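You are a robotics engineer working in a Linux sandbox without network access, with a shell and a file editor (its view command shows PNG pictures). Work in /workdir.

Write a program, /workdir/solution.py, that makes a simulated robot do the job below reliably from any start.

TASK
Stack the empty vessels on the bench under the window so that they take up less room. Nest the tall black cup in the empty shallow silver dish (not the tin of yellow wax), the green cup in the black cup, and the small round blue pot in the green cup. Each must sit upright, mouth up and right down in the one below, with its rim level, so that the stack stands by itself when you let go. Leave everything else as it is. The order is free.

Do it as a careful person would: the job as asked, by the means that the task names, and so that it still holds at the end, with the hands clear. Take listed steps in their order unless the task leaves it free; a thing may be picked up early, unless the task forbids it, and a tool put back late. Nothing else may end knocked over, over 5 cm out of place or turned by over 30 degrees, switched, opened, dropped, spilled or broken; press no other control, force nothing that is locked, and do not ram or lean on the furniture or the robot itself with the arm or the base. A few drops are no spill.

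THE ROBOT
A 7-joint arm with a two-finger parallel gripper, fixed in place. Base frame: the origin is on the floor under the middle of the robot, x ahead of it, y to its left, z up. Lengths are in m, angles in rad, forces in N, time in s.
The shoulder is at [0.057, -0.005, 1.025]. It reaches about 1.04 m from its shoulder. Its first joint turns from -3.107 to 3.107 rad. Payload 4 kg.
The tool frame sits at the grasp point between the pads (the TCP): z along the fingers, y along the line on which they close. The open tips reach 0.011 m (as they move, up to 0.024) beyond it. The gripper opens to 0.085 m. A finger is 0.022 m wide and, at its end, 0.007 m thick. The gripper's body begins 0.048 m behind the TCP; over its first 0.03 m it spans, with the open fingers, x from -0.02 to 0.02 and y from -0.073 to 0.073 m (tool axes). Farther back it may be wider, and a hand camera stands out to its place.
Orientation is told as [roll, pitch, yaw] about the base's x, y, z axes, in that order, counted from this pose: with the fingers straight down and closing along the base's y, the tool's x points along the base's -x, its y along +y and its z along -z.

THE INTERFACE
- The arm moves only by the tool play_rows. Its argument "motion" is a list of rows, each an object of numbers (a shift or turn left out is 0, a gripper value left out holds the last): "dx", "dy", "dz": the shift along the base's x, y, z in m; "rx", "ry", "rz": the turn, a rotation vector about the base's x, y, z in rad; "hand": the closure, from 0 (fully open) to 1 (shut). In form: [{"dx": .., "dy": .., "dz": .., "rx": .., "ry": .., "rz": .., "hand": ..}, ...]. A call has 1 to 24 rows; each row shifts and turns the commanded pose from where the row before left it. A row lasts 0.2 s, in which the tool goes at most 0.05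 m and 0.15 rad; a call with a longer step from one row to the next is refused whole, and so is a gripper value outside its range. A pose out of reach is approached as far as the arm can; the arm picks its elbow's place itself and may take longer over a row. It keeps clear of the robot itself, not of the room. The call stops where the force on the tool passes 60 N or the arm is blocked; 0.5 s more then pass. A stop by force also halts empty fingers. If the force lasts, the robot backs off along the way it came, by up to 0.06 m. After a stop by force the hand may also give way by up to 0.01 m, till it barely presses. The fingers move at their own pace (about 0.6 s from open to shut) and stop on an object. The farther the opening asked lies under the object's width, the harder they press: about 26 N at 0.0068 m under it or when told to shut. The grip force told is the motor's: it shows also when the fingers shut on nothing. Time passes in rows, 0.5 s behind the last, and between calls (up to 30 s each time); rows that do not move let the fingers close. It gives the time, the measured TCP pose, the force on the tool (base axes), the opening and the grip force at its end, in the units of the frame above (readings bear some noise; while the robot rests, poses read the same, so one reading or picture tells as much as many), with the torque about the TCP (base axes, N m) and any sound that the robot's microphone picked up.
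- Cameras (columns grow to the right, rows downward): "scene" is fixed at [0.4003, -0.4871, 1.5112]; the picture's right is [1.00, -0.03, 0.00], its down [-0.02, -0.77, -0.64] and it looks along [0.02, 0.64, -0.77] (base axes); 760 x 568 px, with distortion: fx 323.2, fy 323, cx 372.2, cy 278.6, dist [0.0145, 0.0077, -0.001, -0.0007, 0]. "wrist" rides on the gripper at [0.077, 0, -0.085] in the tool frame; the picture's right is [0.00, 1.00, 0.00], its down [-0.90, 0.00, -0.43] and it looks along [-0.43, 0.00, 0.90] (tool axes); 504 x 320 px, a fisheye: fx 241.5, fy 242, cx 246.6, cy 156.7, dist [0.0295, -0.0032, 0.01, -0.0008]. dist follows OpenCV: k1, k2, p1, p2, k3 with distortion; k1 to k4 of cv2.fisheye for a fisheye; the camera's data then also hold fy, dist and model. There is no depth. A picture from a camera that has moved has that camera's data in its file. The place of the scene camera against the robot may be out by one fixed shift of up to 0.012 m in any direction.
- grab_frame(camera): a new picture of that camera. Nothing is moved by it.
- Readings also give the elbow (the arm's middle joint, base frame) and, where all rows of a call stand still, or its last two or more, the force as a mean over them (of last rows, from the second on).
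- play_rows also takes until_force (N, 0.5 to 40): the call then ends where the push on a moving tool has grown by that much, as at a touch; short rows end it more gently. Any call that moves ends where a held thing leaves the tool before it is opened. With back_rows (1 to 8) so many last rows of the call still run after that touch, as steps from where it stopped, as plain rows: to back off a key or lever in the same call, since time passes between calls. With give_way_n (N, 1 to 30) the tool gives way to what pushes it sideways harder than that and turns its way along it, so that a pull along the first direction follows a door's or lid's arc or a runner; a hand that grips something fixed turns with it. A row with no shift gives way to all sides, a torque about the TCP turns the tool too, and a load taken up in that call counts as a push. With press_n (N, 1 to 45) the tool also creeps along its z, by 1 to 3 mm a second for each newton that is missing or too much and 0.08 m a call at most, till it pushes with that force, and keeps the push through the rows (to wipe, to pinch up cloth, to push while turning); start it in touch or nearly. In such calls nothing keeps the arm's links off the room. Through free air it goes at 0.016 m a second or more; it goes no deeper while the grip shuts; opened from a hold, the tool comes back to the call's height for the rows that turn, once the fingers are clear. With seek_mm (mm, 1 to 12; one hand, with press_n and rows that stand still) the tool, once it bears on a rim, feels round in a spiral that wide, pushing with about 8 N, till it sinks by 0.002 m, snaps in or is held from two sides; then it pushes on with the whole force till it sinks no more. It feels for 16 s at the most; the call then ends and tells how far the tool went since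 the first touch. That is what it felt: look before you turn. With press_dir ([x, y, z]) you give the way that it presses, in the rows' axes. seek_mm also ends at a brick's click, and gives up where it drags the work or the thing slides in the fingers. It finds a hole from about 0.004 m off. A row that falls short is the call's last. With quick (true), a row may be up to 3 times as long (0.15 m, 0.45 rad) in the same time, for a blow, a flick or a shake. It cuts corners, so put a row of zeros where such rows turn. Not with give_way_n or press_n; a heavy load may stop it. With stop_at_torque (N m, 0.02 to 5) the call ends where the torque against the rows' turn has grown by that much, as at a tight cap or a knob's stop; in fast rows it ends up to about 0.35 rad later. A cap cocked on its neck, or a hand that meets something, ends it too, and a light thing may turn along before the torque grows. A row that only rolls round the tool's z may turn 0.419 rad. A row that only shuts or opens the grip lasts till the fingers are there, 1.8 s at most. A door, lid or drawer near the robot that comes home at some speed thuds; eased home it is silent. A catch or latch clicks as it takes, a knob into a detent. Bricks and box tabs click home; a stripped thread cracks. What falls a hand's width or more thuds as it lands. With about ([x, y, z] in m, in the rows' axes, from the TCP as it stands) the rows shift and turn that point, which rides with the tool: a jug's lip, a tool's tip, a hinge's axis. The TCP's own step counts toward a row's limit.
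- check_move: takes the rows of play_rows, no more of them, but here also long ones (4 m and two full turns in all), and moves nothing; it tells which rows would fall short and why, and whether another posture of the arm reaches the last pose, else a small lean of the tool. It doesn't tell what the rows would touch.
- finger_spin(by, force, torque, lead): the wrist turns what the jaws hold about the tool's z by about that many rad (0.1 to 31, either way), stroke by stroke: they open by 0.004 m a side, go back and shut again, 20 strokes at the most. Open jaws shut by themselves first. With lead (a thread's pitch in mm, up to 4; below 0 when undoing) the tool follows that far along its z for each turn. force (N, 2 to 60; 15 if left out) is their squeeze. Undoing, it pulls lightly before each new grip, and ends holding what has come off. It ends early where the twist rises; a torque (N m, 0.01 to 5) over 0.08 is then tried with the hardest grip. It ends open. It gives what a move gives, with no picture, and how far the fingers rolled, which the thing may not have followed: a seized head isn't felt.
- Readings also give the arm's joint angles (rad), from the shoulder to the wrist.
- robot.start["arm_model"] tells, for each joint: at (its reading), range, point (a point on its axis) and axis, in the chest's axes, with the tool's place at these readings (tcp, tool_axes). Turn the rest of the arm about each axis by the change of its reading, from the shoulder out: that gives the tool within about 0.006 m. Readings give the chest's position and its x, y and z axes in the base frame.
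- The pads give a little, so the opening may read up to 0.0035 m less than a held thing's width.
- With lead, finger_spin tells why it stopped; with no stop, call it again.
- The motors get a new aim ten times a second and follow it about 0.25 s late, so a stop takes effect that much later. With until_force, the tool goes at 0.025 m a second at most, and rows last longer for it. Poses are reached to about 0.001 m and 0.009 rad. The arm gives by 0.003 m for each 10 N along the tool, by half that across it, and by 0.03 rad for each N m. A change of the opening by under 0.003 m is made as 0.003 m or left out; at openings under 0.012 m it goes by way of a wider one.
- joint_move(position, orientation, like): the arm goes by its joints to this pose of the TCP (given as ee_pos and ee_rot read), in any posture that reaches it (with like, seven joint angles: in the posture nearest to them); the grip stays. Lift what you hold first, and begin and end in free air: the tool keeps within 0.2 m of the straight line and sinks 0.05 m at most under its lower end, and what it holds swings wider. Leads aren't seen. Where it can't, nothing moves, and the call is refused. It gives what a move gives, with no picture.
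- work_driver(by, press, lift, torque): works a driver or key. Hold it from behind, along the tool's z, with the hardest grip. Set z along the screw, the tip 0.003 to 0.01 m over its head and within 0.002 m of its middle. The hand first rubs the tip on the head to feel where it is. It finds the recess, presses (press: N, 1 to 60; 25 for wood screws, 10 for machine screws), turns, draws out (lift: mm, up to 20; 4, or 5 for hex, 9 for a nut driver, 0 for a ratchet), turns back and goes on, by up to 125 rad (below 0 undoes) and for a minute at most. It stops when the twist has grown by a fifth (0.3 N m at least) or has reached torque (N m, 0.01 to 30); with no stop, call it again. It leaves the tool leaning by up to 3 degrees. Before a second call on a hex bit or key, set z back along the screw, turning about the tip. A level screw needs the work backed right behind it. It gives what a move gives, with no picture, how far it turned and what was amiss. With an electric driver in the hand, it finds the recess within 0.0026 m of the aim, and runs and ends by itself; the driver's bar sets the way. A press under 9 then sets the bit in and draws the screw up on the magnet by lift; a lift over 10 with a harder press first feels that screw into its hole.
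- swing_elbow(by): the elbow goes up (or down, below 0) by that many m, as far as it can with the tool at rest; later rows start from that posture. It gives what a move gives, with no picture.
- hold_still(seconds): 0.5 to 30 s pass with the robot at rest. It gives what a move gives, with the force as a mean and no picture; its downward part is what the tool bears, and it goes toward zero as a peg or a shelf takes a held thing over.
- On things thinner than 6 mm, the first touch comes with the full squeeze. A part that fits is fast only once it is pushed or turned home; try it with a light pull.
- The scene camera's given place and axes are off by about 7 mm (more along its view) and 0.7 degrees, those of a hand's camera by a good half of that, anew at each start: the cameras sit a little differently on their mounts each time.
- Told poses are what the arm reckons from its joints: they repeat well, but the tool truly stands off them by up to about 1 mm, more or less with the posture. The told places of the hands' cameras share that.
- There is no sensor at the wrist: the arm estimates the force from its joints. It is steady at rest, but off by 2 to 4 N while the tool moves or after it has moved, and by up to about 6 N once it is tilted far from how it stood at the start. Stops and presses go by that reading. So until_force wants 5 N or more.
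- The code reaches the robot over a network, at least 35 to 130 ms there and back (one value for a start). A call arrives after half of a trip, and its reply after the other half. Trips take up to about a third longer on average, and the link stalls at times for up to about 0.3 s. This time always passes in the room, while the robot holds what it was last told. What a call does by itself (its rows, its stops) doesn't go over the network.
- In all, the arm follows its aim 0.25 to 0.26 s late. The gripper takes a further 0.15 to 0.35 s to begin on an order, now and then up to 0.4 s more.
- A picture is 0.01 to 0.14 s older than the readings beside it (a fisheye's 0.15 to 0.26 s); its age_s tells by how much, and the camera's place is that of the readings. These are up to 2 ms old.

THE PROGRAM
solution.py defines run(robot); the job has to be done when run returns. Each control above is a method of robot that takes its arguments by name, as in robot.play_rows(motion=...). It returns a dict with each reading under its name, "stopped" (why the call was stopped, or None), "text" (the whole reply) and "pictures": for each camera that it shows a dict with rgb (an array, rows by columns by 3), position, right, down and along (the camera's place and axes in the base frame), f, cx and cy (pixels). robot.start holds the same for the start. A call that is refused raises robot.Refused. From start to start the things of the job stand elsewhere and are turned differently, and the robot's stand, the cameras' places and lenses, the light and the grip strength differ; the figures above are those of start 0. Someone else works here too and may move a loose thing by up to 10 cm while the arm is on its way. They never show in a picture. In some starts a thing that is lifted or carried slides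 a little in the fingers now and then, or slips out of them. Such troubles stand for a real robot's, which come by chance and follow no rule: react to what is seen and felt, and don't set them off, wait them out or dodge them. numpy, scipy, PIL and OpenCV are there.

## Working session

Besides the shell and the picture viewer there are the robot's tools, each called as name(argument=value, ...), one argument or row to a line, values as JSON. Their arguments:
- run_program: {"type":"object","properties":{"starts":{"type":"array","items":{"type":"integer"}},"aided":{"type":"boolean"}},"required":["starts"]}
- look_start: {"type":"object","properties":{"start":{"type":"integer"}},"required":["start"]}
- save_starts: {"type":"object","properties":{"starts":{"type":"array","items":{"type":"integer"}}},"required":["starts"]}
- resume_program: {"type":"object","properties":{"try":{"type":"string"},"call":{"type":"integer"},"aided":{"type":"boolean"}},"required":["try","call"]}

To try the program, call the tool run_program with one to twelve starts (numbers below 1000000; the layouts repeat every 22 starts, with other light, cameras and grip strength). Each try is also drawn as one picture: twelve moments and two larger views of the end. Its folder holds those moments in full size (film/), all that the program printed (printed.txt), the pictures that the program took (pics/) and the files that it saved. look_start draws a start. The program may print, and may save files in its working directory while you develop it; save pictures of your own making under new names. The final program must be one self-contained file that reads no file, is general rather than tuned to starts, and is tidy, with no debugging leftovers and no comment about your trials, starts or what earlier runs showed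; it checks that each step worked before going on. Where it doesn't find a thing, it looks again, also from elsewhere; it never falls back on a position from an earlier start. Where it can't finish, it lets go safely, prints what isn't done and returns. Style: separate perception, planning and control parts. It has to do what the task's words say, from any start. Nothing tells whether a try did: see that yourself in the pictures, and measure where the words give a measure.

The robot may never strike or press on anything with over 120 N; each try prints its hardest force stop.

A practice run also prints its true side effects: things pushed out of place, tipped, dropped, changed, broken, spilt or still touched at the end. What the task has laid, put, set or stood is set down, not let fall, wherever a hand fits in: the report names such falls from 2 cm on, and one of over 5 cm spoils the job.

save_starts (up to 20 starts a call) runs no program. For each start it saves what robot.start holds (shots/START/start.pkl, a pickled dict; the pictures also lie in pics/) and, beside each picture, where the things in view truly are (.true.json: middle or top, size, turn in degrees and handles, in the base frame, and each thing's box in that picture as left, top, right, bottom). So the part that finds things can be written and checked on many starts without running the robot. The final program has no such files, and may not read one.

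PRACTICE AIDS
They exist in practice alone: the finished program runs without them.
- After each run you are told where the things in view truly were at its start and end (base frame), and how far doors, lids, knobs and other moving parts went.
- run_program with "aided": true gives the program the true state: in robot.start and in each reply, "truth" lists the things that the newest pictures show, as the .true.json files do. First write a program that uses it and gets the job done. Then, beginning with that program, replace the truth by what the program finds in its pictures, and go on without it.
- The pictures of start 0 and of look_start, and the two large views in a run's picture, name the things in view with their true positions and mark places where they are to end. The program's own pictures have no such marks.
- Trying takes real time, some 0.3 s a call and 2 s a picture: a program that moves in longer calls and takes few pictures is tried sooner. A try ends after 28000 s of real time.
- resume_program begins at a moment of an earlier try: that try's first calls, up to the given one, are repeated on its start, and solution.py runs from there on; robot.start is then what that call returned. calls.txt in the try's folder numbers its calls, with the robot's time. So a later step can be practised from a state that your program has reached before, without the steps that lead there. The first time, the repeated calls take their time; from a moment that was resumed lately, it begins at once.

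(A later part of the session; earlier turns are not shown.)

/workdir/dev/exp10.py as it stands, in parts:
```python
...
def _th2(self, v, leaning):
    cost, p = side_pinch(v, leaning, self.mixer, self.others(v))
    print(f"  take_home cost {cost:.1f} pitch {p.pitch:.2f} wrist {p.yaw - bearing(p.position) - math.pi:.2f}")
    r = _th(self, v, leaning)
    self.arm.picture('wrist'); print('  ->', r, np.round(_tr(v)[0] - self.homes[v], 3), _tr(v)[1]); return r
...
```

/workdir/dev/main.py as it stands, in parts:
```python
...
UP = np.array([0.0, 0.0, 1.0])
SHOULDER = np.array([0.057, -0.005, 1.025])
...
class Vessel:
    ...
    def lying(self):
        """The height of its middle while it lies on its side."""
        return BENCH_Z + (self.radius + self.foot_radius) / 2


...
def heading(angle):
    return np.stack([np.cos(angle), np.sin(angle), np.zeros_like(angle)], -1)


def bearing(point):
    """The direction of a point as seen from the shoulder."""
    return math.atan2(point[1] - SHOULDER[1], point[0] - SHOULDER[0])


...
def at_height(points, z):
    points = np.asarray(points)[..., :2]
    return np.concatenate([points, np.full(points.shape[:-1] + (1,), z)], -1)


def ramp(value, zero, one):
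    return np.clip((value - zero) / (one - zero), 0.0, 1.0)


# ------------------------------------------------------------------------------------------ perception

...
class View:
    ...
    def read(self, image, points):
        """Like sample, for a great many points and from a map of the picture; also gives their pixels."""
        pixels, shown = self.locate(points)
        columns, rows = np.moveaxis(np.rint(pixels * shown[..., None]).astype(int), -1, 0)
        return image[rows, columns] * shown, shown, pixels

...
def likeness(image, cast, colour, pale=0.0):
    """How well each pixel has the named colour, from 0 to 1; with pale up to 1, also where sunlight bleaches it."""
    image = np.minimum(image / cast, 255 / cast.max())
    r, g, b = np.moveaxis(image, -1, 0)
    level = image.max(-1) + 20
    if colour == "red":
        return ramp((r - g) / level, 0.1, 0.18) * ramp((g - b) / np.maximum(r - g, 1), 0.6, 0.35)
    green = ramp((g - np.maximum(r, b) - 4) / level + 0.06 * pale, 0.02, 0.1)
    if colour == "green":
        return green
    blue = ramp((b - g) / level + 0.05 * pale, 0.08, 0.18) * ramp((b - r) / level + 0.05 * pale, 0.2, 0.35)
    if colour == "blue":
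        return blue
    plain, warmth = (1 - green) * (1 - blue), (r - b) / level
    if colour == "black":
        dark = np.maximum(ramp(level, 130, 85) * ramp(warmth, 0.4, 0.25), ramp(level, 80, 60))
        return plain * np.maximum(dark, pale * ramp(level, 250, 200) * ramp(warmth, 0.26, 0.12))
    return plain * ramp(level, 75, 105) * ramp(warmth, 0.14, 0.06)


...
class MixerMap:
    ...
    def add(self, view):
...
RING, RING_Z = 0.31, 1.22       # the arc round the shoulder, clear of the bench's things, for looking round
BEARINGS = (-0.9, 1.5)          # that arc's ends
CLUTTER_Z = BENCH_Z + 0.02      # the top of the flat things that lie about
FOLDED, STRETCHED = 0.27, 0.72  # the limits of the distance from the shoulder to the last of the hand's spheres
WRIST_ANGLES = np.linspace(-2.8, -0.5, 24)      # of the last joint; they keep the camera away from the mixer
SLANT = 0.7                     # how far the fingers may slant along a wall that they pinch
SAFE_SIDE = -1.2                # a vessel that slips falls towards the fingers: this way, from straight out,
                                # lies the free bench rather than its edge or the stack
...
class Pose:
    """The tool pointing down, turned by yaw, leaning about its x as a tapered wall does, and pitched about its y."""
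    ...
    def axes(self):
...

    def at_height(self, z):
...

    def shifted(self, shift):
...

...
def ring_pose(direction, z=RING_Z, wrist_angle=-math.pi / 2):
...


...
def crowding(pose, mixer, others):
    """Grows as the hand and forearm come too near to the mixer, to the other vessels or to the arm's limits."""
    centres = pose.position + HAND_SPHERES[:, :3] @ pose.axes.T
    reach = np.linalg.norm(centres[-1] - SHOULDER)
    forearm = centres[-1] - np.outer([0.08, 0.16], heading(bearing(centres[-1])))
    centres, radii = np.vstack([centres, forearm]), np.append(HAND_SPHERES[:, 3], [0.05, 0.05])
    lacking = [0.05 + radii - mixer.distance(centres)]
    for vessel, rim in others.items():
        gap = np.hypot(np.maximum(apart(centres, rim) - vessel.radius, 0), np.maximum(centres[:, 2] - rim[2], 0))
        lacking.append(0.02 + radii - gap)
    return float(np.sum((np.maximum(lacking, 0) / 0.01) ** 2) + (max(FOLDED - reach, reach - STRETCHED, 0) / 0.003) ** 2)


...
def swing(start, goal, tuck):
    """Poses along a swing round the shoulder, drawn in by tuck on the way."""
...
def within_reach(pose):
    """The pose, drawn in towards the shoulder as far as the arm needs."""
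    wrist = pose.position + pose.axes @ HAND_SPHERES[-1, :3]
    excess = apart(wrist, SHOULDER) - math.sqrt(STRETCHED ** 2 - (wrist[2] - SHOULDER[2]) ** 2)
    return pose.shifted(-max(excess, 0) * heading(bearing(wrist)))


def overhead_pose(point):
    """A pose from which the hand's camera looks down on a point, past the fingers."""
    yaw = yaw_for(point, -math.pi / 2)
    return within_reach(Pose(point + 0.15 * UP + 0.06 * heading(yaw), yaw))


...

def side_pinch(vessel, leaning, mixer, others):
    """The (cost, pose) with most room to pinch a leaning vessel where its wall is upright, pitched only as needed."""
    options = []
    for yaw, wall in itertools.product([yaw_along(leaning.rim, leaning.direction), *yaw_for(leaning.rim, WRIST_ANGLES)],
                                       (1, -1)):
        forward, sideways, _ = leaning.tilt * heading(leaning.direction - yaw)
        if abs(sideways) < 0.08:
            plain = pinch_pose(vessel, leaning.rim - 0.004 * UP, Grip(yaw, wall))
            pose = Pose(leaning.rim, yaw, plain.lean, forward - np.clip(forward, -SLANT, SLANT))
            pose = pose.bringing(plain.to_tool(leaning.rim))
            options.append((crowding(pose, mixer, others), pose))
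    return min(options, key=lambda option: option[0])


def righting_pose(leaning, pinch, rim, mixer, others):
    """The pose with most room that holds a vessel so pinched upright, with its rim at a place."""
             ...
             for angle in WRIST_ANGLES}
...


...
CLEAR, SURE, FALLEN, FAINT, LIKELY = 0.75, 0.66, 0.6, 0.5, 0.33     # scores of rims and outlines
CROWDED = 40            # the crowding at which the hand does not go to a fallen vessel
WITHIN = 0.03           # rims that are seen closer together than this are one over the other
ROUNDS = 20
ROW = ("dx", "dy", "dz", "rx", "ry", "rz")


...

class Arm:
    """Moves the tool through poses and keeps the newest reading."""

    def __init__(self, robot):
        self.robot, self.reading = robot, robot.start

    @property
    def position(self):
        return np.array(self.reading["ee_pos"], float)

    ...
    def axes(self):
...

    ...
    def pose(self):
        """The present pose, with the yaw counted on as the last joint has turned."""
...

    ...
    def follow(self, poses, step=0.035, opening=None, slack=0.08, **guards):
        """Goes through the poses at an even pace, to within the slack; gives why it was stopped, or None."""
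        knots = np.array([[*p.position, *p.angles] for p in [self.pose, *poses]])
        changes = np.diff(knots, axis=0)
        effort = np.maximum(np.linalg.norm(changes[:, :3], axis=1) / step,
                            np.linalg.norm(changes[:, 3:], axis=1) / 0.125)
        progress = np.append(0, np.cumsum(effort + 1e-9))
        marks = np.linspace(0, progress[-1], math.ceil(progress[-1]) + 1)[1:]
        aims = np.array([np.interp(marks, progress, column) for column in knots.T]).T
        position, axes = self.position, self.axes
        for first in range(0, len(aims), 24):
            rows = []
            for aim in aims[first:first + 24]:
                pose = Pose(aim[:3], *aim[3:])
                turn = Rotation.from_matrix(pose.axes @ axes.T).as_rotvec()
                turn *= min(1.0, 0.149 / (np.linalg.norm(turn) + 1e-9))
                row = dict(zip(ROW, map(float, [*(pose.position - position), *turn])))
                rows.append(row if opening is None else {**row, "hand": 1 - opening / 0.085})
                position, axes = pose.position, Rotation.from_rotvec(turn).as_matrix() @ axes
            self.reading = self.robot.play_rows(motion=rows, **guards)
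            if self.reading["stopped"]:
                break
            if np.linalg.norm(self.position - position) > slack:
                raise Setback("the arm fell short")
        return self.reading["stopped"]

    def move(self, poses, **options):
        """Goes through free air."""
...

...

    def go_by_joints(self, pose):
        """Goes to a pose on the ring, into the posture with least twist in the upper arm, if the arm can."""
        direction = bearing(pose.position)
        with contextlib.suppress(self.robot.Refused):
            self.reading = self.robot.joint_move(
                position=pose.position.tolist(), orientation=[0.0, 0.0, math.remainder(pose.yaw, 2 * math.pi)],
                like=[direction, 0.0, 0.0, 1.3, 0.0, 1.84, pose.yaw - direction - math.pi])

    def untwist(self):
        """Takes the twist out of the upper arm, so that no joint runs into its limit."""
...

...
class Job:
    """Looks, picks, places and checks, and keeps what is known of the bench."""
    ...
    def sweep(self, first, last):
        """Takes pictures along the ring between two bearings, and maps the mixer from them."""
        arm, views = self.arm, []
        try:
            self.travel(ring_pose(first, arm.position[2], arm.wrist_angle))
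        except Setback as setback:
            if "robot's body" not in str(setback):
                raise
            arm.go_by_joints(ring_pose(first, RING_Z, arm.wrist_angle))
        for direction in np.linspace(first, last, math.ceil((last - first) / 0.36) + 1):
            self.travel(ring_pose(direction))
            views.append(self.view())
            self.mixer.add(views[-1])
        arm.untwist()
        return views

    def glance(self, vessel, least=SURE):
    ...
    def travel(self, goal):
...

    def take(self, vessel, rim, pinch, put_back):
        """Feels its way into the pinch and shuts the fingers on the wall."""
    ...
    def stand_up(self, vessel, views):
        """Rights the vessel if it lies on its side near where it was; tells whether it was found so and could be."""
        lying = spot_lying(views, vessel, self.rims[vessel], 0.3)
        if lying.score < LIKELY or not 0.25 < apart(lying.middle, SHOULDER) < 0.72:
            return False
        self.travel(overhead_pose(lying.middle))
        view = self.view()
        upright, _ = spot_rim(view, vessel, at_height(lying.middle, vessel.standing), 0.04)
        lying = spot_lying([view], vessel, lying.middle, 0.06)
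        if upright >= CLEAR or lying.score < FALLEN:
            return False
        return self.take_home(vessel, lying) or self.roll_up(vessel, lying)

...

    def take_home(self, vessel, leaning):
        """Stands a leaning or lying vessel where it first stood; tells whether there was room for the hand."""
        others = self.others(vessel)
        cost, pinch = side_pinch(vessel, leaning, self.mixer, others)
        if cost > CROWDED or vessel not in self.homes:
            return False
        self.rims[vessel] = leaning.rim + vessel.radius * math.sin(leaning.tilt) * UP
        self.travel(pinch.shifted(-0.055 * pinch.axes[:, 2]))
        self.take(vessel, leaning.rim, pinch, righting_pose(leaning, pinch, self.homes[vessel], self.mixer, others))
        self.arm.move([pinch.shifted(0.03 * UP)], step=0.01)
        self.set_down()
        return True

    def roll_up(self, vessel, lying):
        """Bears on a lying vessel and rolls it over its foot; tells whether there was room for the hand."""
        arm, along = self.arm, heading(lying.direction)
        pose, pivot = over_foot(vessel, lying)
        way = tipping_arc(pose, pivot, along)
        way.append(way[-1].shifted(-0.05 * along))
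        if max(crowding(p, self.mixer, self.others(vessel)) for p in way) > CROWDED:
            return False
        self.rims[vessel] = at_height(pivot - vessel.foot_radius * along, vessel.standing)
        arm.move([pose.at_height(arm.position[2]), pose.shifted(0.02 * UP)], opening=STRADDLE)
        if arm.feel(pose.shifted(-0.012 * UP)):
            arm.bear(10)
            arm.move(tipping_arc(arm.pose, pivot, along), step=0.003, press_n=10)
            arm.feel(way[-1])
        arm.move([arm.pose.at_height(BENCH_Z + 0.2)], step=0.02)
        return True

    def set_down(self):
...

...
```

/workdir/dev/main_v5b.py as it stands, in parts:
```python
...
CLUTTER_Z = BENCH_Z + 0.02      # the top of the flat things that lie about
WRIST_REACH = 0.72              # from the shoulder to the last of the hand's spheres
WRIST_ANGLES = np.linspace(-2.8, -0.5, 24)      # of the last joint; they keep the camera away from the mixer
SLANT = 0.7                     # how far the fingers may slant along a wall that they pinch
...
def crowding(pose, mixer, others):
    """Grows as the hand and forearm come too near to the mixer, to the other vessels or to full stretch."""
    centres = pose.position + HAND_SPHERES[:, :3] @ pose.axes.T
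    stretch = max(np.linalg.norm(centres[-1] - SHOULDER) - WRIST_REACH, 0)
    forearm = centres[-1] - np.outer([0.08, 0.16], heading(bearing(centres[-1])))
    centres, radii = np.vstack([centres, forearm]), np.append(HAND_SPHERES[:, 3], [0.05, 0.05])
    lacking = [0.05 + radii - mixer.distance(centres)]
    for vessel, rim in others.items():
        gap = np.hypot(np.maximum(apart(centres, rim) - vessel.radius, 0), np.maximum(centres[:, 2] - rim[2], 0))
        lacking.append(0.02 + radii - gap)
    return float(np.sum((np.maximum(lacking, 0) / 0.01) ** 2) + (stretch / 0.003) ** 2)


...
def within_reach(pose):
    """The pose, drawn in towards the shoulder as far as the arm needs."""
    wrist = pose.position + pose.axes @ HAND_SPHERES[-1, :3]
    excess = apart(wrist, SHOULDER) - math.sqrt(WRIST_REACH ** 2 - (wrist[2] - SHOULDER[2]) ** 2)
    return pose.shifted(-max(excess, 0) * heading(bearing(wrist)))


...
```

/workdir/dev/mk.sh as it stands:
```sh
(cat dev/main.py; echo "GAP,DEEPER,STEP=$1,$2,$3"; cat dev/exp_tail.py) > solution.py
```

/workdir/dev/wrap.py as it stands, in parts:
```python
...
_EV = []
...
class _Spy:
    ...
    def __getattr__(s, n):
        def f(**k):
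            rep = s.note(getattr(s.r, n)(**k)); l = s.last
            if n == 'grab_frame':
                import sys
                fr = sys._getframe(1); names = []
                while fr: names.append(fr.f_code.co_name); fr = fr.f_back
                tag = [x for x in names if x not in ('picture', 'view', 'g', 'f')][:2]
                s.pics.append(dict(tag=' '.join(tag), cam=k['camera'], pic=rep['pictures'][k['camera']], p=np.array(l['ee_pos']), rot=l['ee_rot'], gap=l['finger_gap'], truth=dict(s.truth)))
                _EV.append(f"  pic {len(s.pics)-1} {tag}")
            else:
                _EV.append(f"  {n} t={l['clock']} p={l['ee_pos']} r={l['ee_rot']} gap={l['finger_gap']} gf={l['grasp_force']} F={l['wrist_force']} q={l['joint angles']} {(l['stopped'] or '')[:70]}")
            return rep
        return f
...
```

View /workdir/dev/a.png

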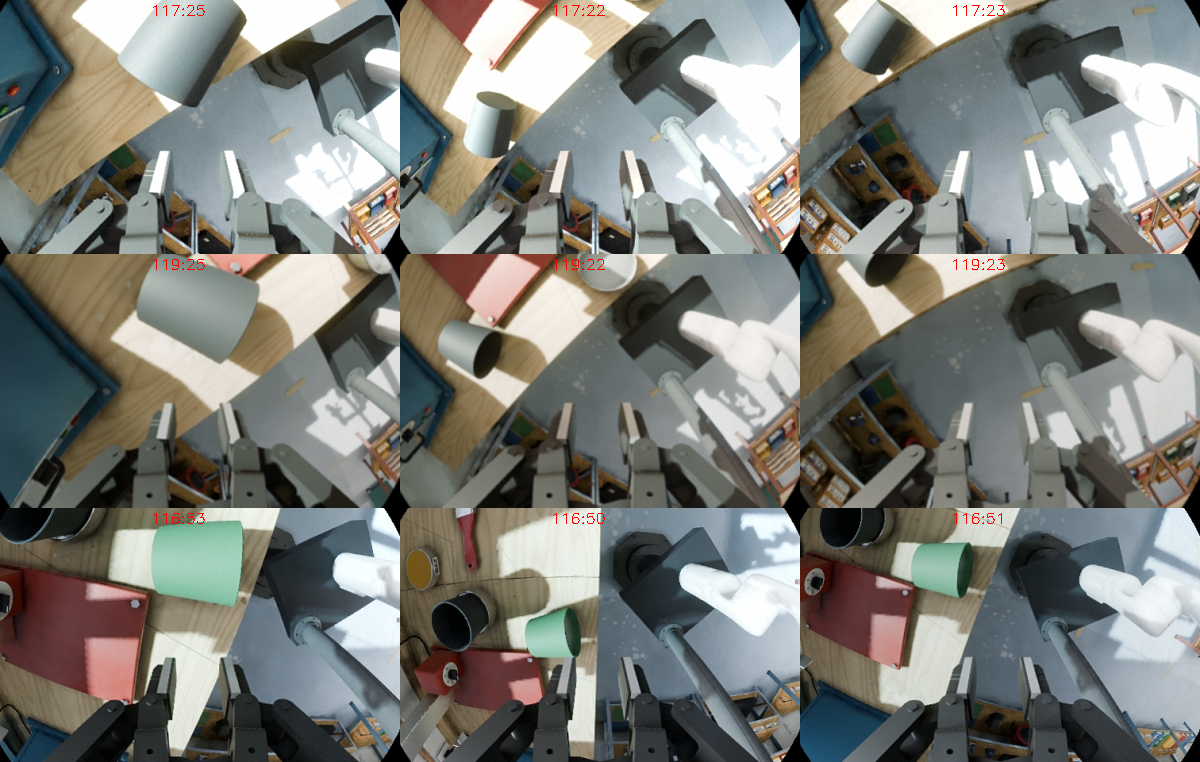

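```bash
cd /workdir && python3 - <<'E'
s=open('dev/main.py').read()
def rep(a,b):
    global s
    assert s.count(a)==1,(a,s.count(a)); s=s.replace(a,b)
def cut(a,b,new=''):
    global s
    i=s.index(a); j=s.index(b,i); s=s[:i]+new+s[j:]
rep('''FOLDED, STRETCHED = 0.27, 0.72  # the limits of the distance from the shoulder to the last of the hand's spheres
''','''WRIST_REACH = 0.72              # from the shoulder to the last of the hand's spheres
''')
rep('''to the other vessels or to the arm's limits."""''','''to the other vessels or to full stretch."""''')
rep('''    reach = np.linalg.norm(centres[-1] - SHOULDER)
''','''    stretch = max(np.linalg.norm(centres[-1] - SHOULDER) - WRIST_REACH, 0)
''')
rep('''+ (max(FOLDED - reach, reach - STRETCHED, 0) / 0.003) ** 2)''','''+ (stretch / 0.003) ** 2)''')
rep('math.sqrt(STRETCHED ** 2','math.sqrt(WRIST_REACH ** 2')
rep('ramp(level, 250, 200)','ramp(level, 275, 235)')
rep('point + 0.15 * UP + 0.06 * heading(yaw)','point + 0.15 * UP + 0.035 * heading(yaw)')
rep('''ROW = ("dx", "dy", "dz", "rx", "ry", "rz")
''','')
rep('''class Arm:
''','''def as_row(shift, turn):
    return dict(zip(("dx", "dy", "dz", "rx", "ry", "rz"), map(float, [*shift, *turn])))


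class Arm:
''')
rep("row = dict(zip(ROW, map(float, [*(pose.position - position), *turn])))","row = as_row(pose.position - position, turn)")
rep('''    def go_by_joints(''','''    def reaches(self, goals):
        """Whether the arm could swing from one goal to the next."""
        poses = [self.pose]
        for goal in goals:
            poses += swing(poses[-1], goal, 0.0)[5::6]
        rows = [as_row(b.position - a.position, Rotation.from_matrix(b.axes @ a.axes.T).as_rotvec())
                for a, b in zip(poses, poses[1:])]
        return "every row is in reach" in self.robot.check_move(motion=rows)["text"]

    def go_by_joints(''')
cut('    def take_home(','    def roll_up(','''    def take_home(self, vessel, fallen):
        """Stands a leaning or lying vessel where it first stood; tells whether the hand could get at it."""
        others = self.others(vessel)
        cost, pinch = side_pinch(vessel, fallen, self.mixer, others)
        if cost > CROWDED or vessel not in self.homes:
            return False
        approach = pinch.shifted(-0.055 * pinch.axes[:, 2])
        put_back = righting_pose(fallen, pinch, self.homes[vessel], self.mixer, others)
        if not self.arm.reaches([approach, pinch, put_back]):
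            return False
        self.rims[vessel] = fallen.rim + vessel.radius * math.sin(fallen.tilt) * UP
        self.travel(approach)
        self.take(vessel, fallen.rim, pinch, put_back)
        self.arm.move([pinch.shifted(0.03 * UP)], step=0.01)
        self.set_down()
        return True

''')
i=s.index('def side_pinch('); j=s.index('# ------',i)
s=s[:i]+s[i:j].replace('leaning.','fallen.').replace('leaning,','fallen,').replace('a leaning vessel','a fallen vessel')+s[j:]
open('dev/main.py','w').write(s)
w=open('dev/wrap.py').read()
w=w.replace("            else:\n                _EV.append(f\"  {n} t=","            elif n == 'check_move': _EV.append('  check ' + rep['text'][:200]); print('  check', rep['text'][:90])\n            else:\n                _EV.append(f\"  {n} t=")
open('dev/wrap.py','w').write(w)
E
python3 dev/t33.py 025_start49:black 043_start105:black 044_start104:black 044_start111:black 048_start117:black 048_start119:black 048_start120:black 048_start118:black
(cat dev/main.py dev/wrap.py dev/exp10.py; echo "SEED=0; WHICH=(BLACK,GREEN)") > solution.py
```

```text
025_start49 black 0.52 err [-1.  4.] dir 312 5.9s | false 0.36 [-0.11  0.63] d=0.77
043_start105 black 0.69 err [3. 8.] dir 236 5.8s | false 0.25 [ 0.43 -0.1 ] d=0.44
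044_start104 black 0.78 err [3. 6.] dir 98 5.8s | false 0.28 [0.36 0.07] d=0.16 | over 0.00 [ 5. 53.] 166
044_start111 black 0.65 err [7. 6.] dir 63 5.9s | false 0.28 [ 0.39 -0.08] d=0.50 | over 0.85 [6. 4.] 62
048_start117 black 0.69 err [-1.  3.] dir 110 5.5s | false 0.20 [ 0.6  -0.25] d=0.73 | over 0.73 [ 2. -2.] 113
048_start119 black 0.65 err [-6.  5.] dir 206 5.5s | false 0.33 [0.35 0.11] d=0.34 | over 0.60 [-3.  4.] 205
048_start120 black 0.70 err [-0.  9.] dir 18 5.5s | false 0.30 [ 0.39 -0.08] d=0.50 | over 0.91 [-1.  7.] 19
048_start118 black 0.72 err [4. 1.] dir 327 5.4s | false 0.35 [-0.06  0.5 ] d=0.64 | over 0.89 [ 3. -2.] 326
```

run_program(
  starts=[117,119,120,122],
  aided=true,
)

```text
start 117: the program ran to its end; ended at 279 s after 198 calls; force stops 0; side effects: none; picture: runs/049_start117/film.png
truly, at the start (base frame, m): mixing cup middle [0.375, 0.405, 0.955], turned 110.0 degrees; hard oil dish middle [0.371, 0.023, 0.918], turned -172.0 degrees; plaster cup middle [0.343, -0.259, 0.945], turned 110.0 degrees; back box middle [0.39, -0.418, 0.923], turned -94.0 degrees; mixer paddle middle [0.58, 0.25, 1.172], turned to 0.0 degrees (shut 0.0, open 360.0); oil brush middle [0.59, -0.19, 0.908], turned -86.0 degrees; filler mixer head middle [0.609, 0.25, 1.394], slid to 0.0 (shut 0.0, open 0.17); filler mixer speed dial middle [0.67, 0.172, 0.98], turned to 0.0 degrees (shut 0.0, open 150.0)
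truly, at the end (base frame, m): mixing cup middle [0.374, 0.024, 0.959], turned -26.0 degrees; hard oil dish middle [0.371, 0.023, 0.918], turned -172.0 degrees; plaster cup middle [0.374, 0.024, 0.969], turned 103.0 degrees; back box middle [0.376, 0.029, 0.951], turned -47.0 degrees; oil brush middle [0.59, -0.19, 0.908], turned -86.0 degrees; mixer paddle middle [0.58, 0.25, 1.172], turned to 0.0 degrees (shut 0.0, open 360.0); filler mixer speed dial middle [0.67, 0.172, 0.98], turned to 0.0 degrees (shut 0.0, open 150.0); open wax tin middle [0.75, -0.09, 0.914], turned -90.0 degrees
truly, parts that move: mixer paddle turns from 0 (shut) to 360 (open) degrees: 0 at the start, 0 to 0 on the way, 0 at the end; filler mixer head slides from 0 (shut) to 170 (open) mm: 0 at the start, 0 to 0 on the way, 0 at the end; filler mixer speed dial turns from 0 (shut) to 150 (open) degrees: 0 at the start, 0 to 0 on the way, 0 at the end; paint shaker timer dial turns from 0 (shut) to 120 (open) degrees: 0 at the start, 0 to 0 on the way, 0 at the end; paint shaker stop button slides from 0 (shut) to 3 (open) mm: -0 at the start, -0 to -0 on the way, -0 at the end; paint shaker start button slides from 0 (shut) to 3 (open) mm: -0 at the start, -0 to -0 on the way, -0 at the end; paint shaker door turns from 0 (shut) to 110 (open) degrees: 0 at the start, 0 to 0 on the way, 0 at the end; glass cleaner spray trigger turns from 0 (shut) to 20 (open) degrees: -0 at the start, -0 to -0 on the way, -0 at the end
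LAID black dir 151 [0.353 0.415 1.005] 85
Trying again: test.
    lying black 8 views 0.56 tilt 85 dir 101 err [0. 1. 0.]
    lying black 1 views 0.76 tilt 85 dir 99 err [ 3. -4.  0.]
  take_home cost 0.0 pitch 0.79 wrist -2.51
  check would fall short: row 5, 6, 7, 8, 9, 10 (row 5: joint 6 at its end (1 is at the shoulder);
  -> False [-0.02   0.015 -0.005] 85
  roll -> True [0.368 0.335 1.01 ] 0
LAID green dir 16 [ 0.377 -0.239  0.992] 84
Trying again: test.
    lying green 8 views 0.79 tilt 84 dir 335 err [ 0. -4.  1.]
    lying green 1 views 0.92 tilt 84 dir 335 err [-3. -3.  1.]
  take_home cost 0.0 pitch 0.77 wrist -3.08
  check would fall short: row 5, 6, 7, 8, 9 (row 5: joint 6 at its end (1 is at the shoulder); sho
  -> False [0.038 0.021 0.002] 84
  roll -> True [ 0.314 -0.211  0.99 ] 0
Done: the black cup in the silver dish.
Done: the green cup in the black cup.
Done: the blue pot in the green cup.
t 279.2 pics 63

start 119: the program ran to its end; ended at 402 s after 272 calls; force stops 0; side effects: none; picture: runs/049_start119/film.png
truly, at the start (base frame, m): mixing cup middle [0.487, 0.433, 0.955], turned -52.0 degrees; hard oil dish middle [0.356, 0.108, 0.918], turned 17.0 degrees; plaster cup middle [0.463, -0.099, 0.945], turned 175.0 degrees; back box middle [0.357, -0.343, 0.923], turned 62.0 degrees; mixer paddle middle [0.58, 0.25, 1.172], turned to 0.0 degrees (shut 0.0, open 360.0); filler mixer head middle [0.609, 0.25, 1.394], slid to 0.0 (shut 0.0, open 0.17); filler mixer speed dial middle [0.67, 0.172, 0.98], turned to 0.0 degrees (shut 0.0, open 150.0)
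truly, at the end (base frame, m): mixing cup middle [0.358, 0.11, 0.959], turned 127.0 degrees; hard oil dish middle [0.357, 0.109, 0.918], turned 17.0 degrees; plaster cup middle [0.358, 0.11, 0.969], turned -130.0 degrees; back box middle [0.357, 0.11, 0.951], turned 73.0 degrees; mixer paddle middle [0.58, 0.25, 1.172], turned to 0.0 degrees (shut 0.0, open 360.0); filler mixer speed dial middle [0.67, 0.172, 0.98], turned to 0.0 degrees (shut 0.0, open 150.0); oil brush middle [0.59, -0.19, 0.908], turned -86.0 degrees; filler mixer head middle [0.609, 0.25, 1.394], slid to 0.0 (shut 0.0, open 0.17)
truly, parts that move: mixer paddle turns from 0 (shut) to 360 (open) degrees: 0 at the start, 0 to 0 on the way, 0 at the end; filler mixer head slides from 0 (shut) to 170 (open) mm: 0 at the start, 0 to 0 on the way, 0 at the end; filler mixer speed dial turns from 0 (shut) to 150 (open) degrees: 0 at the start, 0 to 0 on the way, 0 at the end; paint shaker door turns from 0 (shut) to 110 (open) degrees: 0 at the start, 0 to 0 on the way, 0 at the end; paint shaker stop button slides from 0 (shut) to 3 (open) mm: -0 at the start, -0 to -0 on the way, -0 at the end; paint shaker start button slides from 0 (shut) to 3 (open) mm: -0 at the start, -0 to -0 on the way, -0 at the end; paint shaker timer dial turns from 0 (shut) to 120 (open) degrees: 0 at the start, 0 to 0 on the way, 0 at the end; glass cleaner spray trigger turns from 0 (shut) to 20 (open) degrees: -0 at the start, -0 to -0 on the way, -0 at the end
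LAID black dir 168 [0.445 0.468 1.005] 85
Trying again: test.
    lying black 8 views 0.67 tilt 85 dir 208 err [-4.  9.  0.]
Trying again: the arm fell short.
    lying black 8 views 0.66 tilt 85 dir 208 err [-3.  7.  0.]
Trying again: the arm fell short.
    lying black 8 views 0.69 tilt 85 dir 209 err [-5.  5.  0.]
Trying again: the arm fell short.
    lying black 8 views 0.71 tilt 85 dir 207 err [-3.  8.  0.]
Trying again: the arm fell short.
    lying black 8 views 0.68 tilt 85 dir 208 err [-1.  9.  0.]
    lying black 1 views 0.63 tilt 85 dir 207 err [-3.  2.  0.]
  take_home cost 0.0 pitch 0.79 wrist -0.53
  check every row is in reach
  -> True [0.    0.002 0.   ] 0
Trying again: the arm fell short.
Done: the black cup in the silver dish.
Done: the green cup in the black cup.
Done: the blue pot in the green cup.
t 402.3 pics 93

start 120: the program ran to its end; ended at 279 s after 227 calls; force stops 0; side effects: trowel tub tipped; picture: runs/049_start120/film.png
truly, at the start (base frame, m): mixing cup middle [0.301, 0.399, 0.955], turned -160.0 degrees; hard oil dish middle [0.392, 0.247, 0.918], turned 17.0 degrees; plaster cup middle [0.469, 0.115, 0.945], turned -122.0 degrees; back box middle [0.542, -0.086, 0.923], turned 158.0 degrees
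truly, at the end (base frame, m): mixing cup middle [0.393, 0.242, 0.959], turned -34.0 degrees; hard oil dish middle [0.393, 0.246, 0.918], turned 18.0 degrees; plaster cup middle [0.505, 0.094, 0.947], turned 11.0 degrees; back box middle [0.542, -0.086, 0.923], turned 158.0 degrees; oil brush middle [0.552, 0.283, 0.908], turned -41.0 degrees; wax sponge middle [0.707, 0.127, 0.916]
truly, parts that move: mixer paddle turns from 0 (shut) to 360 (open) degrees: 0 at the start, 0 to 0 on the way, 0 at the end; filler mixer head slides from 0 (shut) to 170 (open) mm: 0 at the start, 0 to 0 on the way, 0 at the end; filler mixer speed dial turns from 0 (shut) to 150 (open) degrees: 0 at the start, 0 to 0 on the way, 0 at the end; glass cleaner spray trigger turns from 0 (shut) to 20 (open) degrees: -0 at the start, -0 to -0 on the way, -0 at the end
Trying again: the arm fell short.
    lying black 8 views 0.72 tilt 85 dir 31 err [-1.  9.  0.]
    lying black 1 views 0.89 tilt 85 dir 32 err [-1.  6.  0.]
  take_home cost 222.6 pitch -0.79 wrist -0.31
  -> False [ 0.031  0.02  -0.005] 85
  roll -> True [0.268 0.386 1.01 ] 0
LAID green dir 297 [0.505 0.094 0.992] 84
Trying again: test.
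    lying green 8 views 0.76 tilt 84 dir 311 err [ 5. 11.  1.]
    lying green 1 views 0.90 tilt 84 dir 311 err [3. 6. 1.]
  take_home cost 0.0 pitch -0.77 wrist -1.05
  check would fall short: row 5, 6, 7, 8 (row 5: joint 6 at its end (1 is at the shoulder); short 
  -> False [ 0.031 -0.022  0.002] 84
  roll -> False [0.505 0.094 0.992] 84
    lying green 8 views 0.78 tilt 84 dir 311 err [5. 7. 1.]
    lying green 1 views 0.91 tilt 84 dir 310 err [4. 5. 1.]
  take_home cost 0.0 pitch -0.77 wrist -1.06
  check would fall short: row 5, 6, 7, 8 (row 5: joint 6 at its end (1 is at the shoulder); short 
  -> False [ 0.031 -0.022  0.002] 84
  roll -> False [0.505 0.094 0.992] 84
    lying green 8 views 0.78 tilt 84 dir 311 err [4. 7. 1.]
    lying green 1 views 0.91 tilt 84 dir 311 err [3. 6. 1.]
  take_home cost 0.0 pitch -0.77 wrist -1.05
  check would fall short: row 5, 6, 7, 8 (row 5: joint 6 at its end (1 is at the shoulder); short 
  -> False [ 0.031 -0.022  0.002] 84
  roll -> False [0.505 0.094 0.992] 84
Stopping: can't make out the green cup.
Done: the black cup in the silver dish.
Not done: the green cup in the black cup.
Not done: the blue pot in the green cup.
t 279.1 pics 91

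start 122: the program ran to its end; ended at 859 s after 573 calls; force stops 0; side effects: beaker tipped; picture: runs/049_start122/film.png
truly, at the start (base frame, m): mixing cup middle [0.306, 0.388, 0.955], turned 80.0 degrees; hard oil dish middle [0.395, 0.225, 0.918], turned 21.0 degrees; plaster cup middle [0.547, 0.13, 0.945], turned 30.0 degrees; back box middle [0.692, 0.058, 0.923], turned 147.0 degrees
truly, at the end (base frame, m): mixing cup middle [0.313, 0.367, 0.95], turned -130.0 degrees; hard oil dish middle [0.395, 0.225, 0.918], turned 21.0 degrees; plaster cup middle [0.547, 0.13, 0.945], turned 30.0 degrees; back box middle [0.692, 0.058, 0.923], turned 147.0 degrees; mixer paddle middle [0.269, 0.622, 1.172], turned to 0.0 degrees (shut 0.0, open 360.0); filler mixer speed dial middle [0.387, 0.631, 0.98], turned to 0.0 degrees (shut 0.0, open 150.0)
truly, parts that move: mixer paddle turns from 0 (shut) to 360 (open) degrees: 0 at the start, 0 to 0 on the way, 0 at the end; filler mixer head slides from 0 (shut) to 170 (open) mm: 0 at the start, 0 to 0 on the way, 0 at the end; filler mixer speed dial turns from 0 (shut) to 150 (open) degrees: 0 at the start, 0 to 0 on the way, 0 at the end
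LAID black dir 269 [0.313 0.367 1.005] 85
Trying again: test.
    lying black 8 views 0.66 tilt 85 dir 323 err [1. 2. 0.]
Trying again: the arm fell short.
    lying black 8 views 0.68 tilt 85 dir 323 err [-0.  0.  0.]
Trying again: the arm fell short.
    lying black 8 views 0.68 tilt 85 dir 323 err [1. 1. 0.]
Trying again: the arm fell short.
    lying black 8 views 0.68 tilt 85 dir 323 err [0. 0. 0.]
Trying again: the arm fell short.
    lying black 8 views 0.68 tilt 85 dir 323 err [-0.  2.  0.]
Trying again: the arm fell short.
    lying black 8 views 0.72 tilt 85 dir 323 err [1. 1. 0.]
Trying again: the arm fell short.
    lying black 8 views 0.71 tilt 85 dir 322 err [-0.  1.  0.]
Trying again: the arm fell short.
    lying black 8 views 0.70 tilt 85 dir 322 err [0. 1. 0.]
Trying again: the arm fell short.
    lying black 8 views 0.68 tilt 85 dir 323 err [-0. -0.  0.]
Trying again: the arm fell short.
    lying black 8 views 0.70 tilt 85 dir 323 err [0. 1. 0.]
Trying again: the arm fell short.
    lying black 8 views 0.70 tilt 85 dir 322 err [-1.  2.  0.]
Trying again: the arm fell short.
    lying black 8 views 0.68 tilt 85 dir 322 err [1. 1. 0.]
Trying again: the arm fell short.
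    lying black 8 views 0.70 tilt 85 dir 322 err [0. 2. 0.]
Trying again: the arm fell short.
    lying black 8 views 0.70 tilt 85 dir 322 err [-0. -0.  0.]
Trying again: the arm fell short.
    lying black 8 views 0.69 tilt 85 dir 323 err [0. 1. 0.]
Trying again: the arm fell short.
    lying black 8 views 0.70 tilt 85 dir 323 err [0. 1. 0.]
Trying again: the arm fell short.
    lying black 8 views 0.72 tilt 85 dir 322 err [-0.  1.  0.]
Trying again: the arm fell short.
    lying black 8 views 0.71 tilt 85 dir 322 err [0. 1. 0.]
Trying again: the arm fell short.
Stopping: too many setbacks.
Not done: the black cup in the silver dish.
Not done: the green cup in the black cup.
Not done: the blue pot in the green cup.
t 859.0 pics 226
```

```bash
cd /workdir && for r in 049_start122 049_start119; do grep -v "^  pic" runs/$r/events.txt | sed 's/gap=.*q=/q=/; s/truth.*//' | grep -B12 -A4 -m1 "^stand_up" | cut -c1-150; echo; done; grep -c joint_move runs/049_start122/events.txt; grep -v "^  pic" runs/049_start120/events.txt | sed 's/gap=.*q=/q=/; s/truth.*//' | grep -B5 -A4 -m1 "^recover" | cut -c1-150
```

```text
survey [] 
  play_rows t=50.9 p=[0.0792, 0.3055, 1.1604] r=[0.0, 0.0, 3.044] q=[1.428, -0.016, -0.075, 1.508, 0.0, 1.649, -1.6] 
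  play_rows t=55.0 p=[0.079, 0.3043, 1.22] r=[0.0, -0.002, 3.068] q=[2.869, -0.084, 1.262, 1.323, 0.082, 1.843, -1.66] 
  play_rows t=60.0 p=[0.2498, -0.2485, 1.22] r=[0.003, -0.002, 0.581] q=[1.009, -0.433, 1.236, 1.3, 0.438, 1.957, -2.192] 
  play_rows t=60.8 p=[0.25, -0.2478, 1.2195] r=[-0.003, 0.005, 0.672] q=[1.005, -0.435, 1.222, 1.309, 0.445, 1.953, -2.11] 
  play_rows t=62.2 p=[0.3197, -0.1681, 1.2203] r=[0.007, 0.004, 1.019] q=[1.292, -0.374, 1.276, 1.307, 0.38, 1.93, -2.023] 
  play_rows t=64.3 p=[0.3606, -0.0726, 1.2203] r=[-0.009, -0.003, 1.354] q=[1.532, -0.316, 1.283, 1.319, 0.321, 1.888, -1.944] 
  play_rows t=65.7 p=[0.3637, 0.0351, 1.2198] r=[0.002, 0.003, 1.696] q=[1.81, -0.243, 1.328, 1.319, 0.25, 1.874, -1.857] 
  play_rows t=67.0 p=[0.3332, 0.1352, 1.2199] r=[0.002, -0.003, 2.044] q=[2.04, -0.173, 1.34, 1.323, 0.171, 1.855, -1.754] 
  play_rows t=68.6 p=[0.2699, 0.2207, 1.2206] r=[-0.002, 0.0, 2.386] q=[2.196, -0.094, 1.265, 1.323, 0.094, 1.843, -1.66] 
  play_rows t=70.0 p=[0.1813, 0.2792, 1.2195] r=[0.004, 0.0, 2.728] q=[2.269, -0.042, 1.072, 1.323, 0.038, 1.841, -1.6] 
  play_rows t=72.3 p=[0.0789, 0.3034, 1.2201] r=[-0.003, -0.002, 3.07] q=[2.847, -0.091, 1.227, 1.326, 0.087, 1.84, -1.669] 
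stand_up ['black'] 
    lying black 8 views 0.66 tilt 85 dir 323 err [1. 2. 0.]
  play_rows t=82.0 p=[0.135, 0.3312, 1.1044] r=[-0.002, 0.0, 2.89] q=[2.428, 0.082, 1.194, 1.634, -0.077, 1.475, -1.478] 
recover [] 
  play_rows t=82.8 p=[0.1348, 0.3311, 1.1045] r=[-0.004, 0.0, 2.89] q=[2.428, 0.082, 1.194, 1.634, -0.077, 1.475, -1.478] 

survey [] 
  play_rows t=62.9 p=[0.0791, 0.3039, 1.1605] r=[0.003, 0.0, 2.955] q=[0.89, -0.003, -0.602, 1.496, -0.003, 1.651, -1.681] 
  play_rows t=66.2 p=[0.0794, 0.3045, 1.2202] r=[-0.002, 0.002, 3.074] q=[3.056, -0.159, 1.323, 1.325, 0.164, 1.85, -1.759] 
  play_rows t=71.3 p=[0.2489, -0.249, 1.2201] r=[0.004, -0.002, 0.484] q=[1.016, -0.445, 1.223, 1.302, 0.45, 1.963, -2.302] 
  play_rows t=73.1 p=[0.2493, -0.2462, 1.2193] r=[0.0, 0.003, 0.67] q=[1.011, -0.443, 1.21, 1.312, 0.452, 1.96, -2.128] 
  play_rows t=74.5 p=[0.3198, -0.1689, 1.2203] r=[0.0, 0.002, 1.011] q=[1.293, -0.387, 1.253, 1.311, 0.396, 1.932, -2.049] 
  play_rows t=76.0 p=[0.3601, -0.0706, 1.2199] r=[0.0, 0.0, 1.356] q=[1.564, -0.326, 1.29, 1.316, 0.332, 1.902, -1.963] 
  play_rows t=77.3 p=[0.364, 0.034, 1.2198] r=[-0.002, -0.002, 1.702] q=[1.815, -0.264, 1.307, 1.323, 0.265, 1.874, -1.874] 
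  play_rows t=78.6 p=[0.3334, 0.1356, 1.2199] r=[0.002, 0.005, 2.044] q=[2.066, -0.182, 1.342, 1.321, 0.188, 1.859, -1.772] 
  play_rows t=80.1 p=[0.2694, 0.2212, 1.2199] r=[0.0, -0.003, 2.381] q=[2.224, -0.101, 1.288, 1.325, 0.096, 1.843, -1.672] 
  play_rows t=81.3 p=[0.1818, 0.2782, 1.22] r=[0.002, 0.003, 2.735] q=[2.304, -0.051, 1.094, 1.323, 0.049, 1.843, -1.604] 
  play_rows t=82.7 p=[0.0909, 0.3029, 1.2205] r=[-0.002, -0.009, 3.03] q=[2.557, -0.045, 1.054, 1.321, 0.033, 1.841, -1.606] 
stand_up ['black'] 
    lying black 8 views 0.67 tilt 85 dir 208 err [-4.  9.  0.]
  play_rows t=92.1 p=[0.1564, 0.3569, 1.0996] r=[-0.003, 0.0, 2.853] q=[2.224, 0.204, 1.143, 1.567, -0.187, 1.487, -1.36] 
recover [] 
  play_rows t=92.8 p=[0.1566, 0.3569, 1.1002] r=[-0.005, 0.0, 2.855] q=[2.225, 0.202, 1.145, 1.567, -0.185, 1.487, -1.36] 

0
    spot_rim black [0.31   0.4089 1.0294] 0.80 (0.014,){'least_shown': 0.4, 'by_colour': False} err=[5.  4.9 0.4] tilt=1
    fit_rim black [0.3077 0.4102 1.0282] 0.00 (){} err=[ 2.7  6.2 -0.8] tilt=1
  play_rows t=30.5 p=[0.3566, 0.4495, 1.0091] r=[0.082, -0.881, 2.882] q=[0.466, 1.131, -0.801, 0.623, -0.099, 1.948, -1.274] 
  play_rows t=31.8 p=[0.356, 0.4507, 1.0093] r=[0.082, -0.88, 2.883] q=[0.468, 1.131, -0.801, 0.623, -0.099, 1.948, -1.274] 
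  play_rows t=32.9 p=[0.3683, 0.4482, 1.0255] r=[0.08, -0.877, 2.892] q=[0.48, 1.18, -0.96, 0.487, 0.031, 2.047, -1.335] 
recover [] 
let_go ['black'] 
  play_rows t=34.0 p=[0.3683, 0.4483, 1.025] r=[0.08, -0.877, 2.892] q=[0.478, 1.18, -0.958, 0.489, 0.03, 2.047, -1.335] 
  play_rows t=34.8 p=[0.3686, 0.4481, 1.0317] r=[0.073, -0.885, 2.889] q=[0.466, 1.189, -1.037, 0.485, 0.08, 2.049, -1.367] 
  hold_still t=36.3 p=[0.3687, 0.4479, 1.0321] r=[0.073, -0.885, 2.89] q=[0.466, 1.189, -1.037, 0.483, 0.079, 2.049, -1.367] 
```

```bash
cd /workdir && grep -n "7[0-9]\.[0-9]\|8[0-2]\.[0-9]" runs/049_start122/calls.txt | head -12 | cut -c1-260; grep -il "joint_move" runs/03[67]*/calls.txt | wc -l; grep -h "joint_move" runs/03[67]*/calls.txt | cut -c1-260 | head -8
```

```text
52:52 70.0 s play_rows
53:53 70.1 s grab_frame
54:54 72.3 s play_rows
55:55 72.4 s grab_frame
56:56 82.0 s play_rows
57:57 82.8 s play_rows
112:112 173.8 s play_rows
113:113 174.6 s play_rows
114:114 175.4 s play_rows
115:115 181.1 s play_rows
116:116 181.2 s grab_frame
171:171 271.6 s play_rows
5
17 15.4 s joint_move
13 12.4 s joint_move
12 18.8 s joint_move
17 23.2 s joint_move
13 11.8 s joint_move
```

```bash
cd /workdir && (cat dev/main.py; cat <<'E'

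def run(robot):
    job = Job(robot); arm = job.arm
    def jm(pose, like):
        try:
            arm.reading = robot.joint_move(position=pose.position.tolist(), orientation=[0.0, 0.0, math.remainder(pose.yaw, 2 * math.pi)], like=like)
            print('ok', arm.reading['joint angles'], arm.reading['clock'], arm.reading['text'][:100]); return True
        except robot.Refused as e: print('refused', e)
    print(arm.reading['joint angles'], arm.pose)
    p = arm.pose; d = bearing(p.position)
    jm(p, [d, 0.0, 0.0, 1.3, 0.0, 1.84, p.yaw - d - math.pi])
    for r, z in ((0.34, 1.22), (0.37, 1.22)):
        arm.follow([Pose(at_height(SHOULDER, z) + r * heading(d), p.yaw)], slack=1); print(r, arm.reading['joint angles'], arm.reading['text'][:150])
        p = arm.pose
        if jm(p, [d, 0.1, 0.0, 1.3, 0.0, 1.84, p.yaw - d - math.pi]): break
E
) > solution.py
```

```text
(no output)
```

resume_program(
  try="049_start122",
  call=55,
  aided=true,
)

```text
start 122: the program ran to its end; ended at 76 s after 5 calls; force stops 0; side effects: beaker tipped; picture: runs/050_start122/film.png
truly, at the start (base frame, m): mixing cup middle [0.306, 0.388, 0.955], turned 80.0 degrees; hard oil dish middle [0.395, 0.225, 0.918], turned 21.0 degrees; plaster cup middle [0.547, 0.13, 0.945], turned 30.0 degrees; back box middle [0.692, 0.058, 0.923], turned 147.0 degrees
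truly, at the end (base frame, m): mixing cup middle [0.313, 0.367, 0.95], turned -130.0 degrees; hard oil dish middle [0.395, 0.225, 0.918], turned 21.0 degrees; plaster cup middle [0.547, 0.13, 0.945], turned 30.0 degrees; back box middle [0.692, 0.058, 0.923], turned 147.0 degrees; mixer paddle middle [0.269, 0.622, 1.172], turned to 0.0 degrees (shut 0.0, open 360.0); filler mixer head middle [0.289, 0.643, 1.394], slid to 0.0 (shut 0.0, open 0.17)
truly, parts that move: mixer paddle turns from 0 (shut) to 360 (open) degrees: 0 at the start, 0 to 0 on the way, 0 at the end; filler mixer head slides from 0 (shut) to 170 (open) mm: 0 at the start, 0 to 0 on the way, 0 at the end; filler mixer speed dial turns from 0 (shut) to 150 (open) degrees: 0 at the start, 0 to 0 on the way, 0 at the end
[2.843, -0.086, 1.234, 1.325, 0.084, 1.84, -1.66] Pose(position=array([0.0795, 0.3041, 1.2201]), yaw=3.07, lean=0.003, pitch=0.0)
refused it found no way there; nothing moved
0.34 [2.843, -0.086, 1.232, 1.326, 0.082, 1.84, -1.663] clock: 74.7
ee_pos: [0.0792, 0.304, 1.2201]
ee_rot: [-0.003, -0.002, 3.066]
wrist_force: [0.1, -0.6, -0.7]
torque: [0.11, 0.04, -0.1]
finger_gap: 0.03
refused it found no way there; nothing moved
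0.37 [2.843, -0.086, 1.234, 1.326, 0.082, 1.84, -1.662] clock: 75.6
ee_pos: [0.0792, 0.304, 1.22]
ee_rot: [-0.004, -0.002, 3.069]
wrist_force: [0.1, -0.7, -0.7]
torque: [0.11, 0.02, -0.11]
finger_gap: 0.03

refused it found no way there; nothing moved
```

```bash
cd /workdir && (cat dev/main.py; cat <<'E'

def run(robot):
    job = Job(robot); arm = job.arm
    def jm(pose, like):
        try:
            arm.reading = robot.joint_move(position=pose.position.tolist(), orientation=[0.0, 0.0, math.remainder(pose.yaw, 2 * math.pi)], like=like)
            print('ok', arm.reading['joint angles'], arm.reading['clock']); return True
        except robot.Refused as e: print('refused', e)
    def txt(): return [l for l in arm.reading['text'].split('\n') if l.split(':')[0] not in ('clock','ee_rot','wrist_force','torque','finger_gap','grasp_force','chest position','chest axes')]
    p = arm.pose; d = bearing(p.position)
    print(robot.check_move(motion=[dict(dy=0.03), dict(dx=0.1), dict(dz=-0.1)])['text'])
    arm.follow([p.shifted([0, 0.03, 0])], slack=1); print(txt())
    for dd in (1.3, 1.1, 0.9):
        arm.follow([ring_pose(dd)], slack=1); print(txt())
        p = arm.pose; d = bearing(p.position)
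        if jm(p, [d, 0.0, 0.0, 1.3, 0.0, 1.84, p.yaw - d - math.pi]): break
E
) > solution.py
```

```text
(no output)
```

resume_program(
  try="049_start122",
  call=55,
  aided=true,
)

```text
start 122: the program ran to its end; ended at 80 s after 4 calls; force stops 0; side effects: beaker tipped; picture: runs/051_start122/film.png
truly, at the start (base frame, m): mixing cup middle [0.306, 0.388, 0.955], turned 80.0 degrees; hard oil dish middle [0.395, 0.225, 0.918], turned 21.0 degrees; plaster cup middle [0.547, 0.13, 0.945], turned 30.0 degrees; back box middle [0.692, 0.058, 0.923], turned 147.0 degrees
truly, at the end (base frame, m): mixing cup middle [0.313, 0.367, 0.95], turned -130.0 degrees; hard oil dish middle [0.395, 0.225, 0.918], turned 21.0 degrees; plaster cup middle [0.547, 0.13, 0.945], turned 30.0 degrees; back box middle [0.692, 0.058, 0.923], turned 147.0 degrees; mixer paddle middle [0.269, 0.622, 1.172], turned to 0.0 degrees (shut 0.0, open 360.0); filler mixer head middle [0.289, 0.643, 1.394], slid to 0.0 (shut 0.0, open 0.17)
truly, parts that move: mixer paddle turns from 0 (shut) to 360 (open) degrees: 0 at the start, 0 to 0 on the way, 0 at the end; filler mixer head slides from 0 (shut) to 170 (open) mm: 0 at the start, 0 to 0 on the way, 0 at the end
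would fall short: row 1, 2, 3 (row 1: the arm would meet the robot's body; short by 0.03 m and 0.0 rad; another posture of the arm reaches the last pose)
['ee_pos: [0.0792, 0.304, 1.2202]', 'joint angles: [2.843, -0.086, 1.232, 1.326, 0.082, 1.84, -1.663]', 'elbow: [0.0921, -0.0, 1.4451]', "out of reach, approached as far as the arm can: row 1 (row 1: the arm would meet the robot's body; short by 0.03 m and 0.0 rad)", "joints allow a turn about the tool's z of: [0.0, -4.712]"]
['ee_pos: [0.1401, 0.2934, 1.2202]', 'joint angles: [2.597, -0.079, 1.208, 1.326, 0.07, 1.84, -1.641]', 'elbow: [0.0878, -0.0059, 1.4451]', "joints allow a turn about the tool's z of: [1.396, -4.887]"]
ok [1.799, -0.016, 0.494, 1.314, 0.005, 1.838, -1.569] 79.7
```

```bash
cd /workdir && python3 - <<'E'
s=open('dev/main.py').read()
def rep(a,b):
    global s
    assert s.count(a)==1,(a,s.count(a)); s=s.replace(a,b)
def cut(a,b,new=''):
    global s
    i=s.index(a); j=s.index(b,i); s=s[:i]+new+s[j:]
rep('''BEARINGS = (-0.9, 1.5)          # that arc's ends
''','''BEARINGS = (-0.9, 1.5)          # that arc's ends
FREE_BEARING = 1.15             # beyond it the arm is too near the robot's body to change its posture
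''')
rep('''            self.mixer.add(views[-1])
        arm.untwist()''','''            self.mixer.add(views[-1])
        if last > FREE_BEARING:
            self.travel(ring_pose(FREE_BEARING))
        arm.untwist()''')
rep('''SLANT = 0.7                     # how far the fingers may slant along a wall that they pinch
''','''SLANTS = (0.7, 0.95)            # how far the fingers may slant along a wall that they pinch: rather, and at most
''')
rep('def side_pinch(vessel, fallen, mixer, others):','def side_pinch(vessel, fallen, slant, mixer, others):')
rep('np.clip(forward, -SLANT, SLANT)','np.clip(forward, -slant, slant)')
cut('    def take_home(','        self.rims[vessel] = fallen.rim','''    def take_home(self, vessel, fallen):
        """Stands a leaning or lying vessel where it first stood; tells whether the hand could get at it."""
        others = self.others(vessel)
        for slant in SLANTS:
            cost, pinch = side_pinch(vessel, fallen, slant, self.mixer, others)
            approach = pinch.shifted(-0.055 * pinch.axes[:, 2])
            put_back = righting_pose(fallen, pinch, self.homes[vessel], self.mixer, others)
            if cost <= CROWDED and self.arm.reaches([approach, pinch, put_back]):
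                break
        else:
            return False
''')
rep('''        if upright >= CLEAR or lying.score < FALLEN:
            return False
        return self.take_home(vessel, lying) or self.roll_up(vessel, lying)''','''        if upright >= CLEAR or lying.score < FALLEN:
            return False
        return vessel in self.homes and self.take_home(vessel, lying) or self.roll_up(vessel, lying)''')
open('dev/main.py','w').write(s)
E
sed -i 's/side_pinch(v, leaning, self.mixer/side_pinch(v, leaning, SLANTS[0], self.mixer/' dev/exp10.py
(cat dev/main.py dev/wrap.py dev/exp10.py; echo "SEED=0; WHICH=(BLACK,GREEN); SLANTS=(0.95,)") > solution.py
```

```text
(no output)
```

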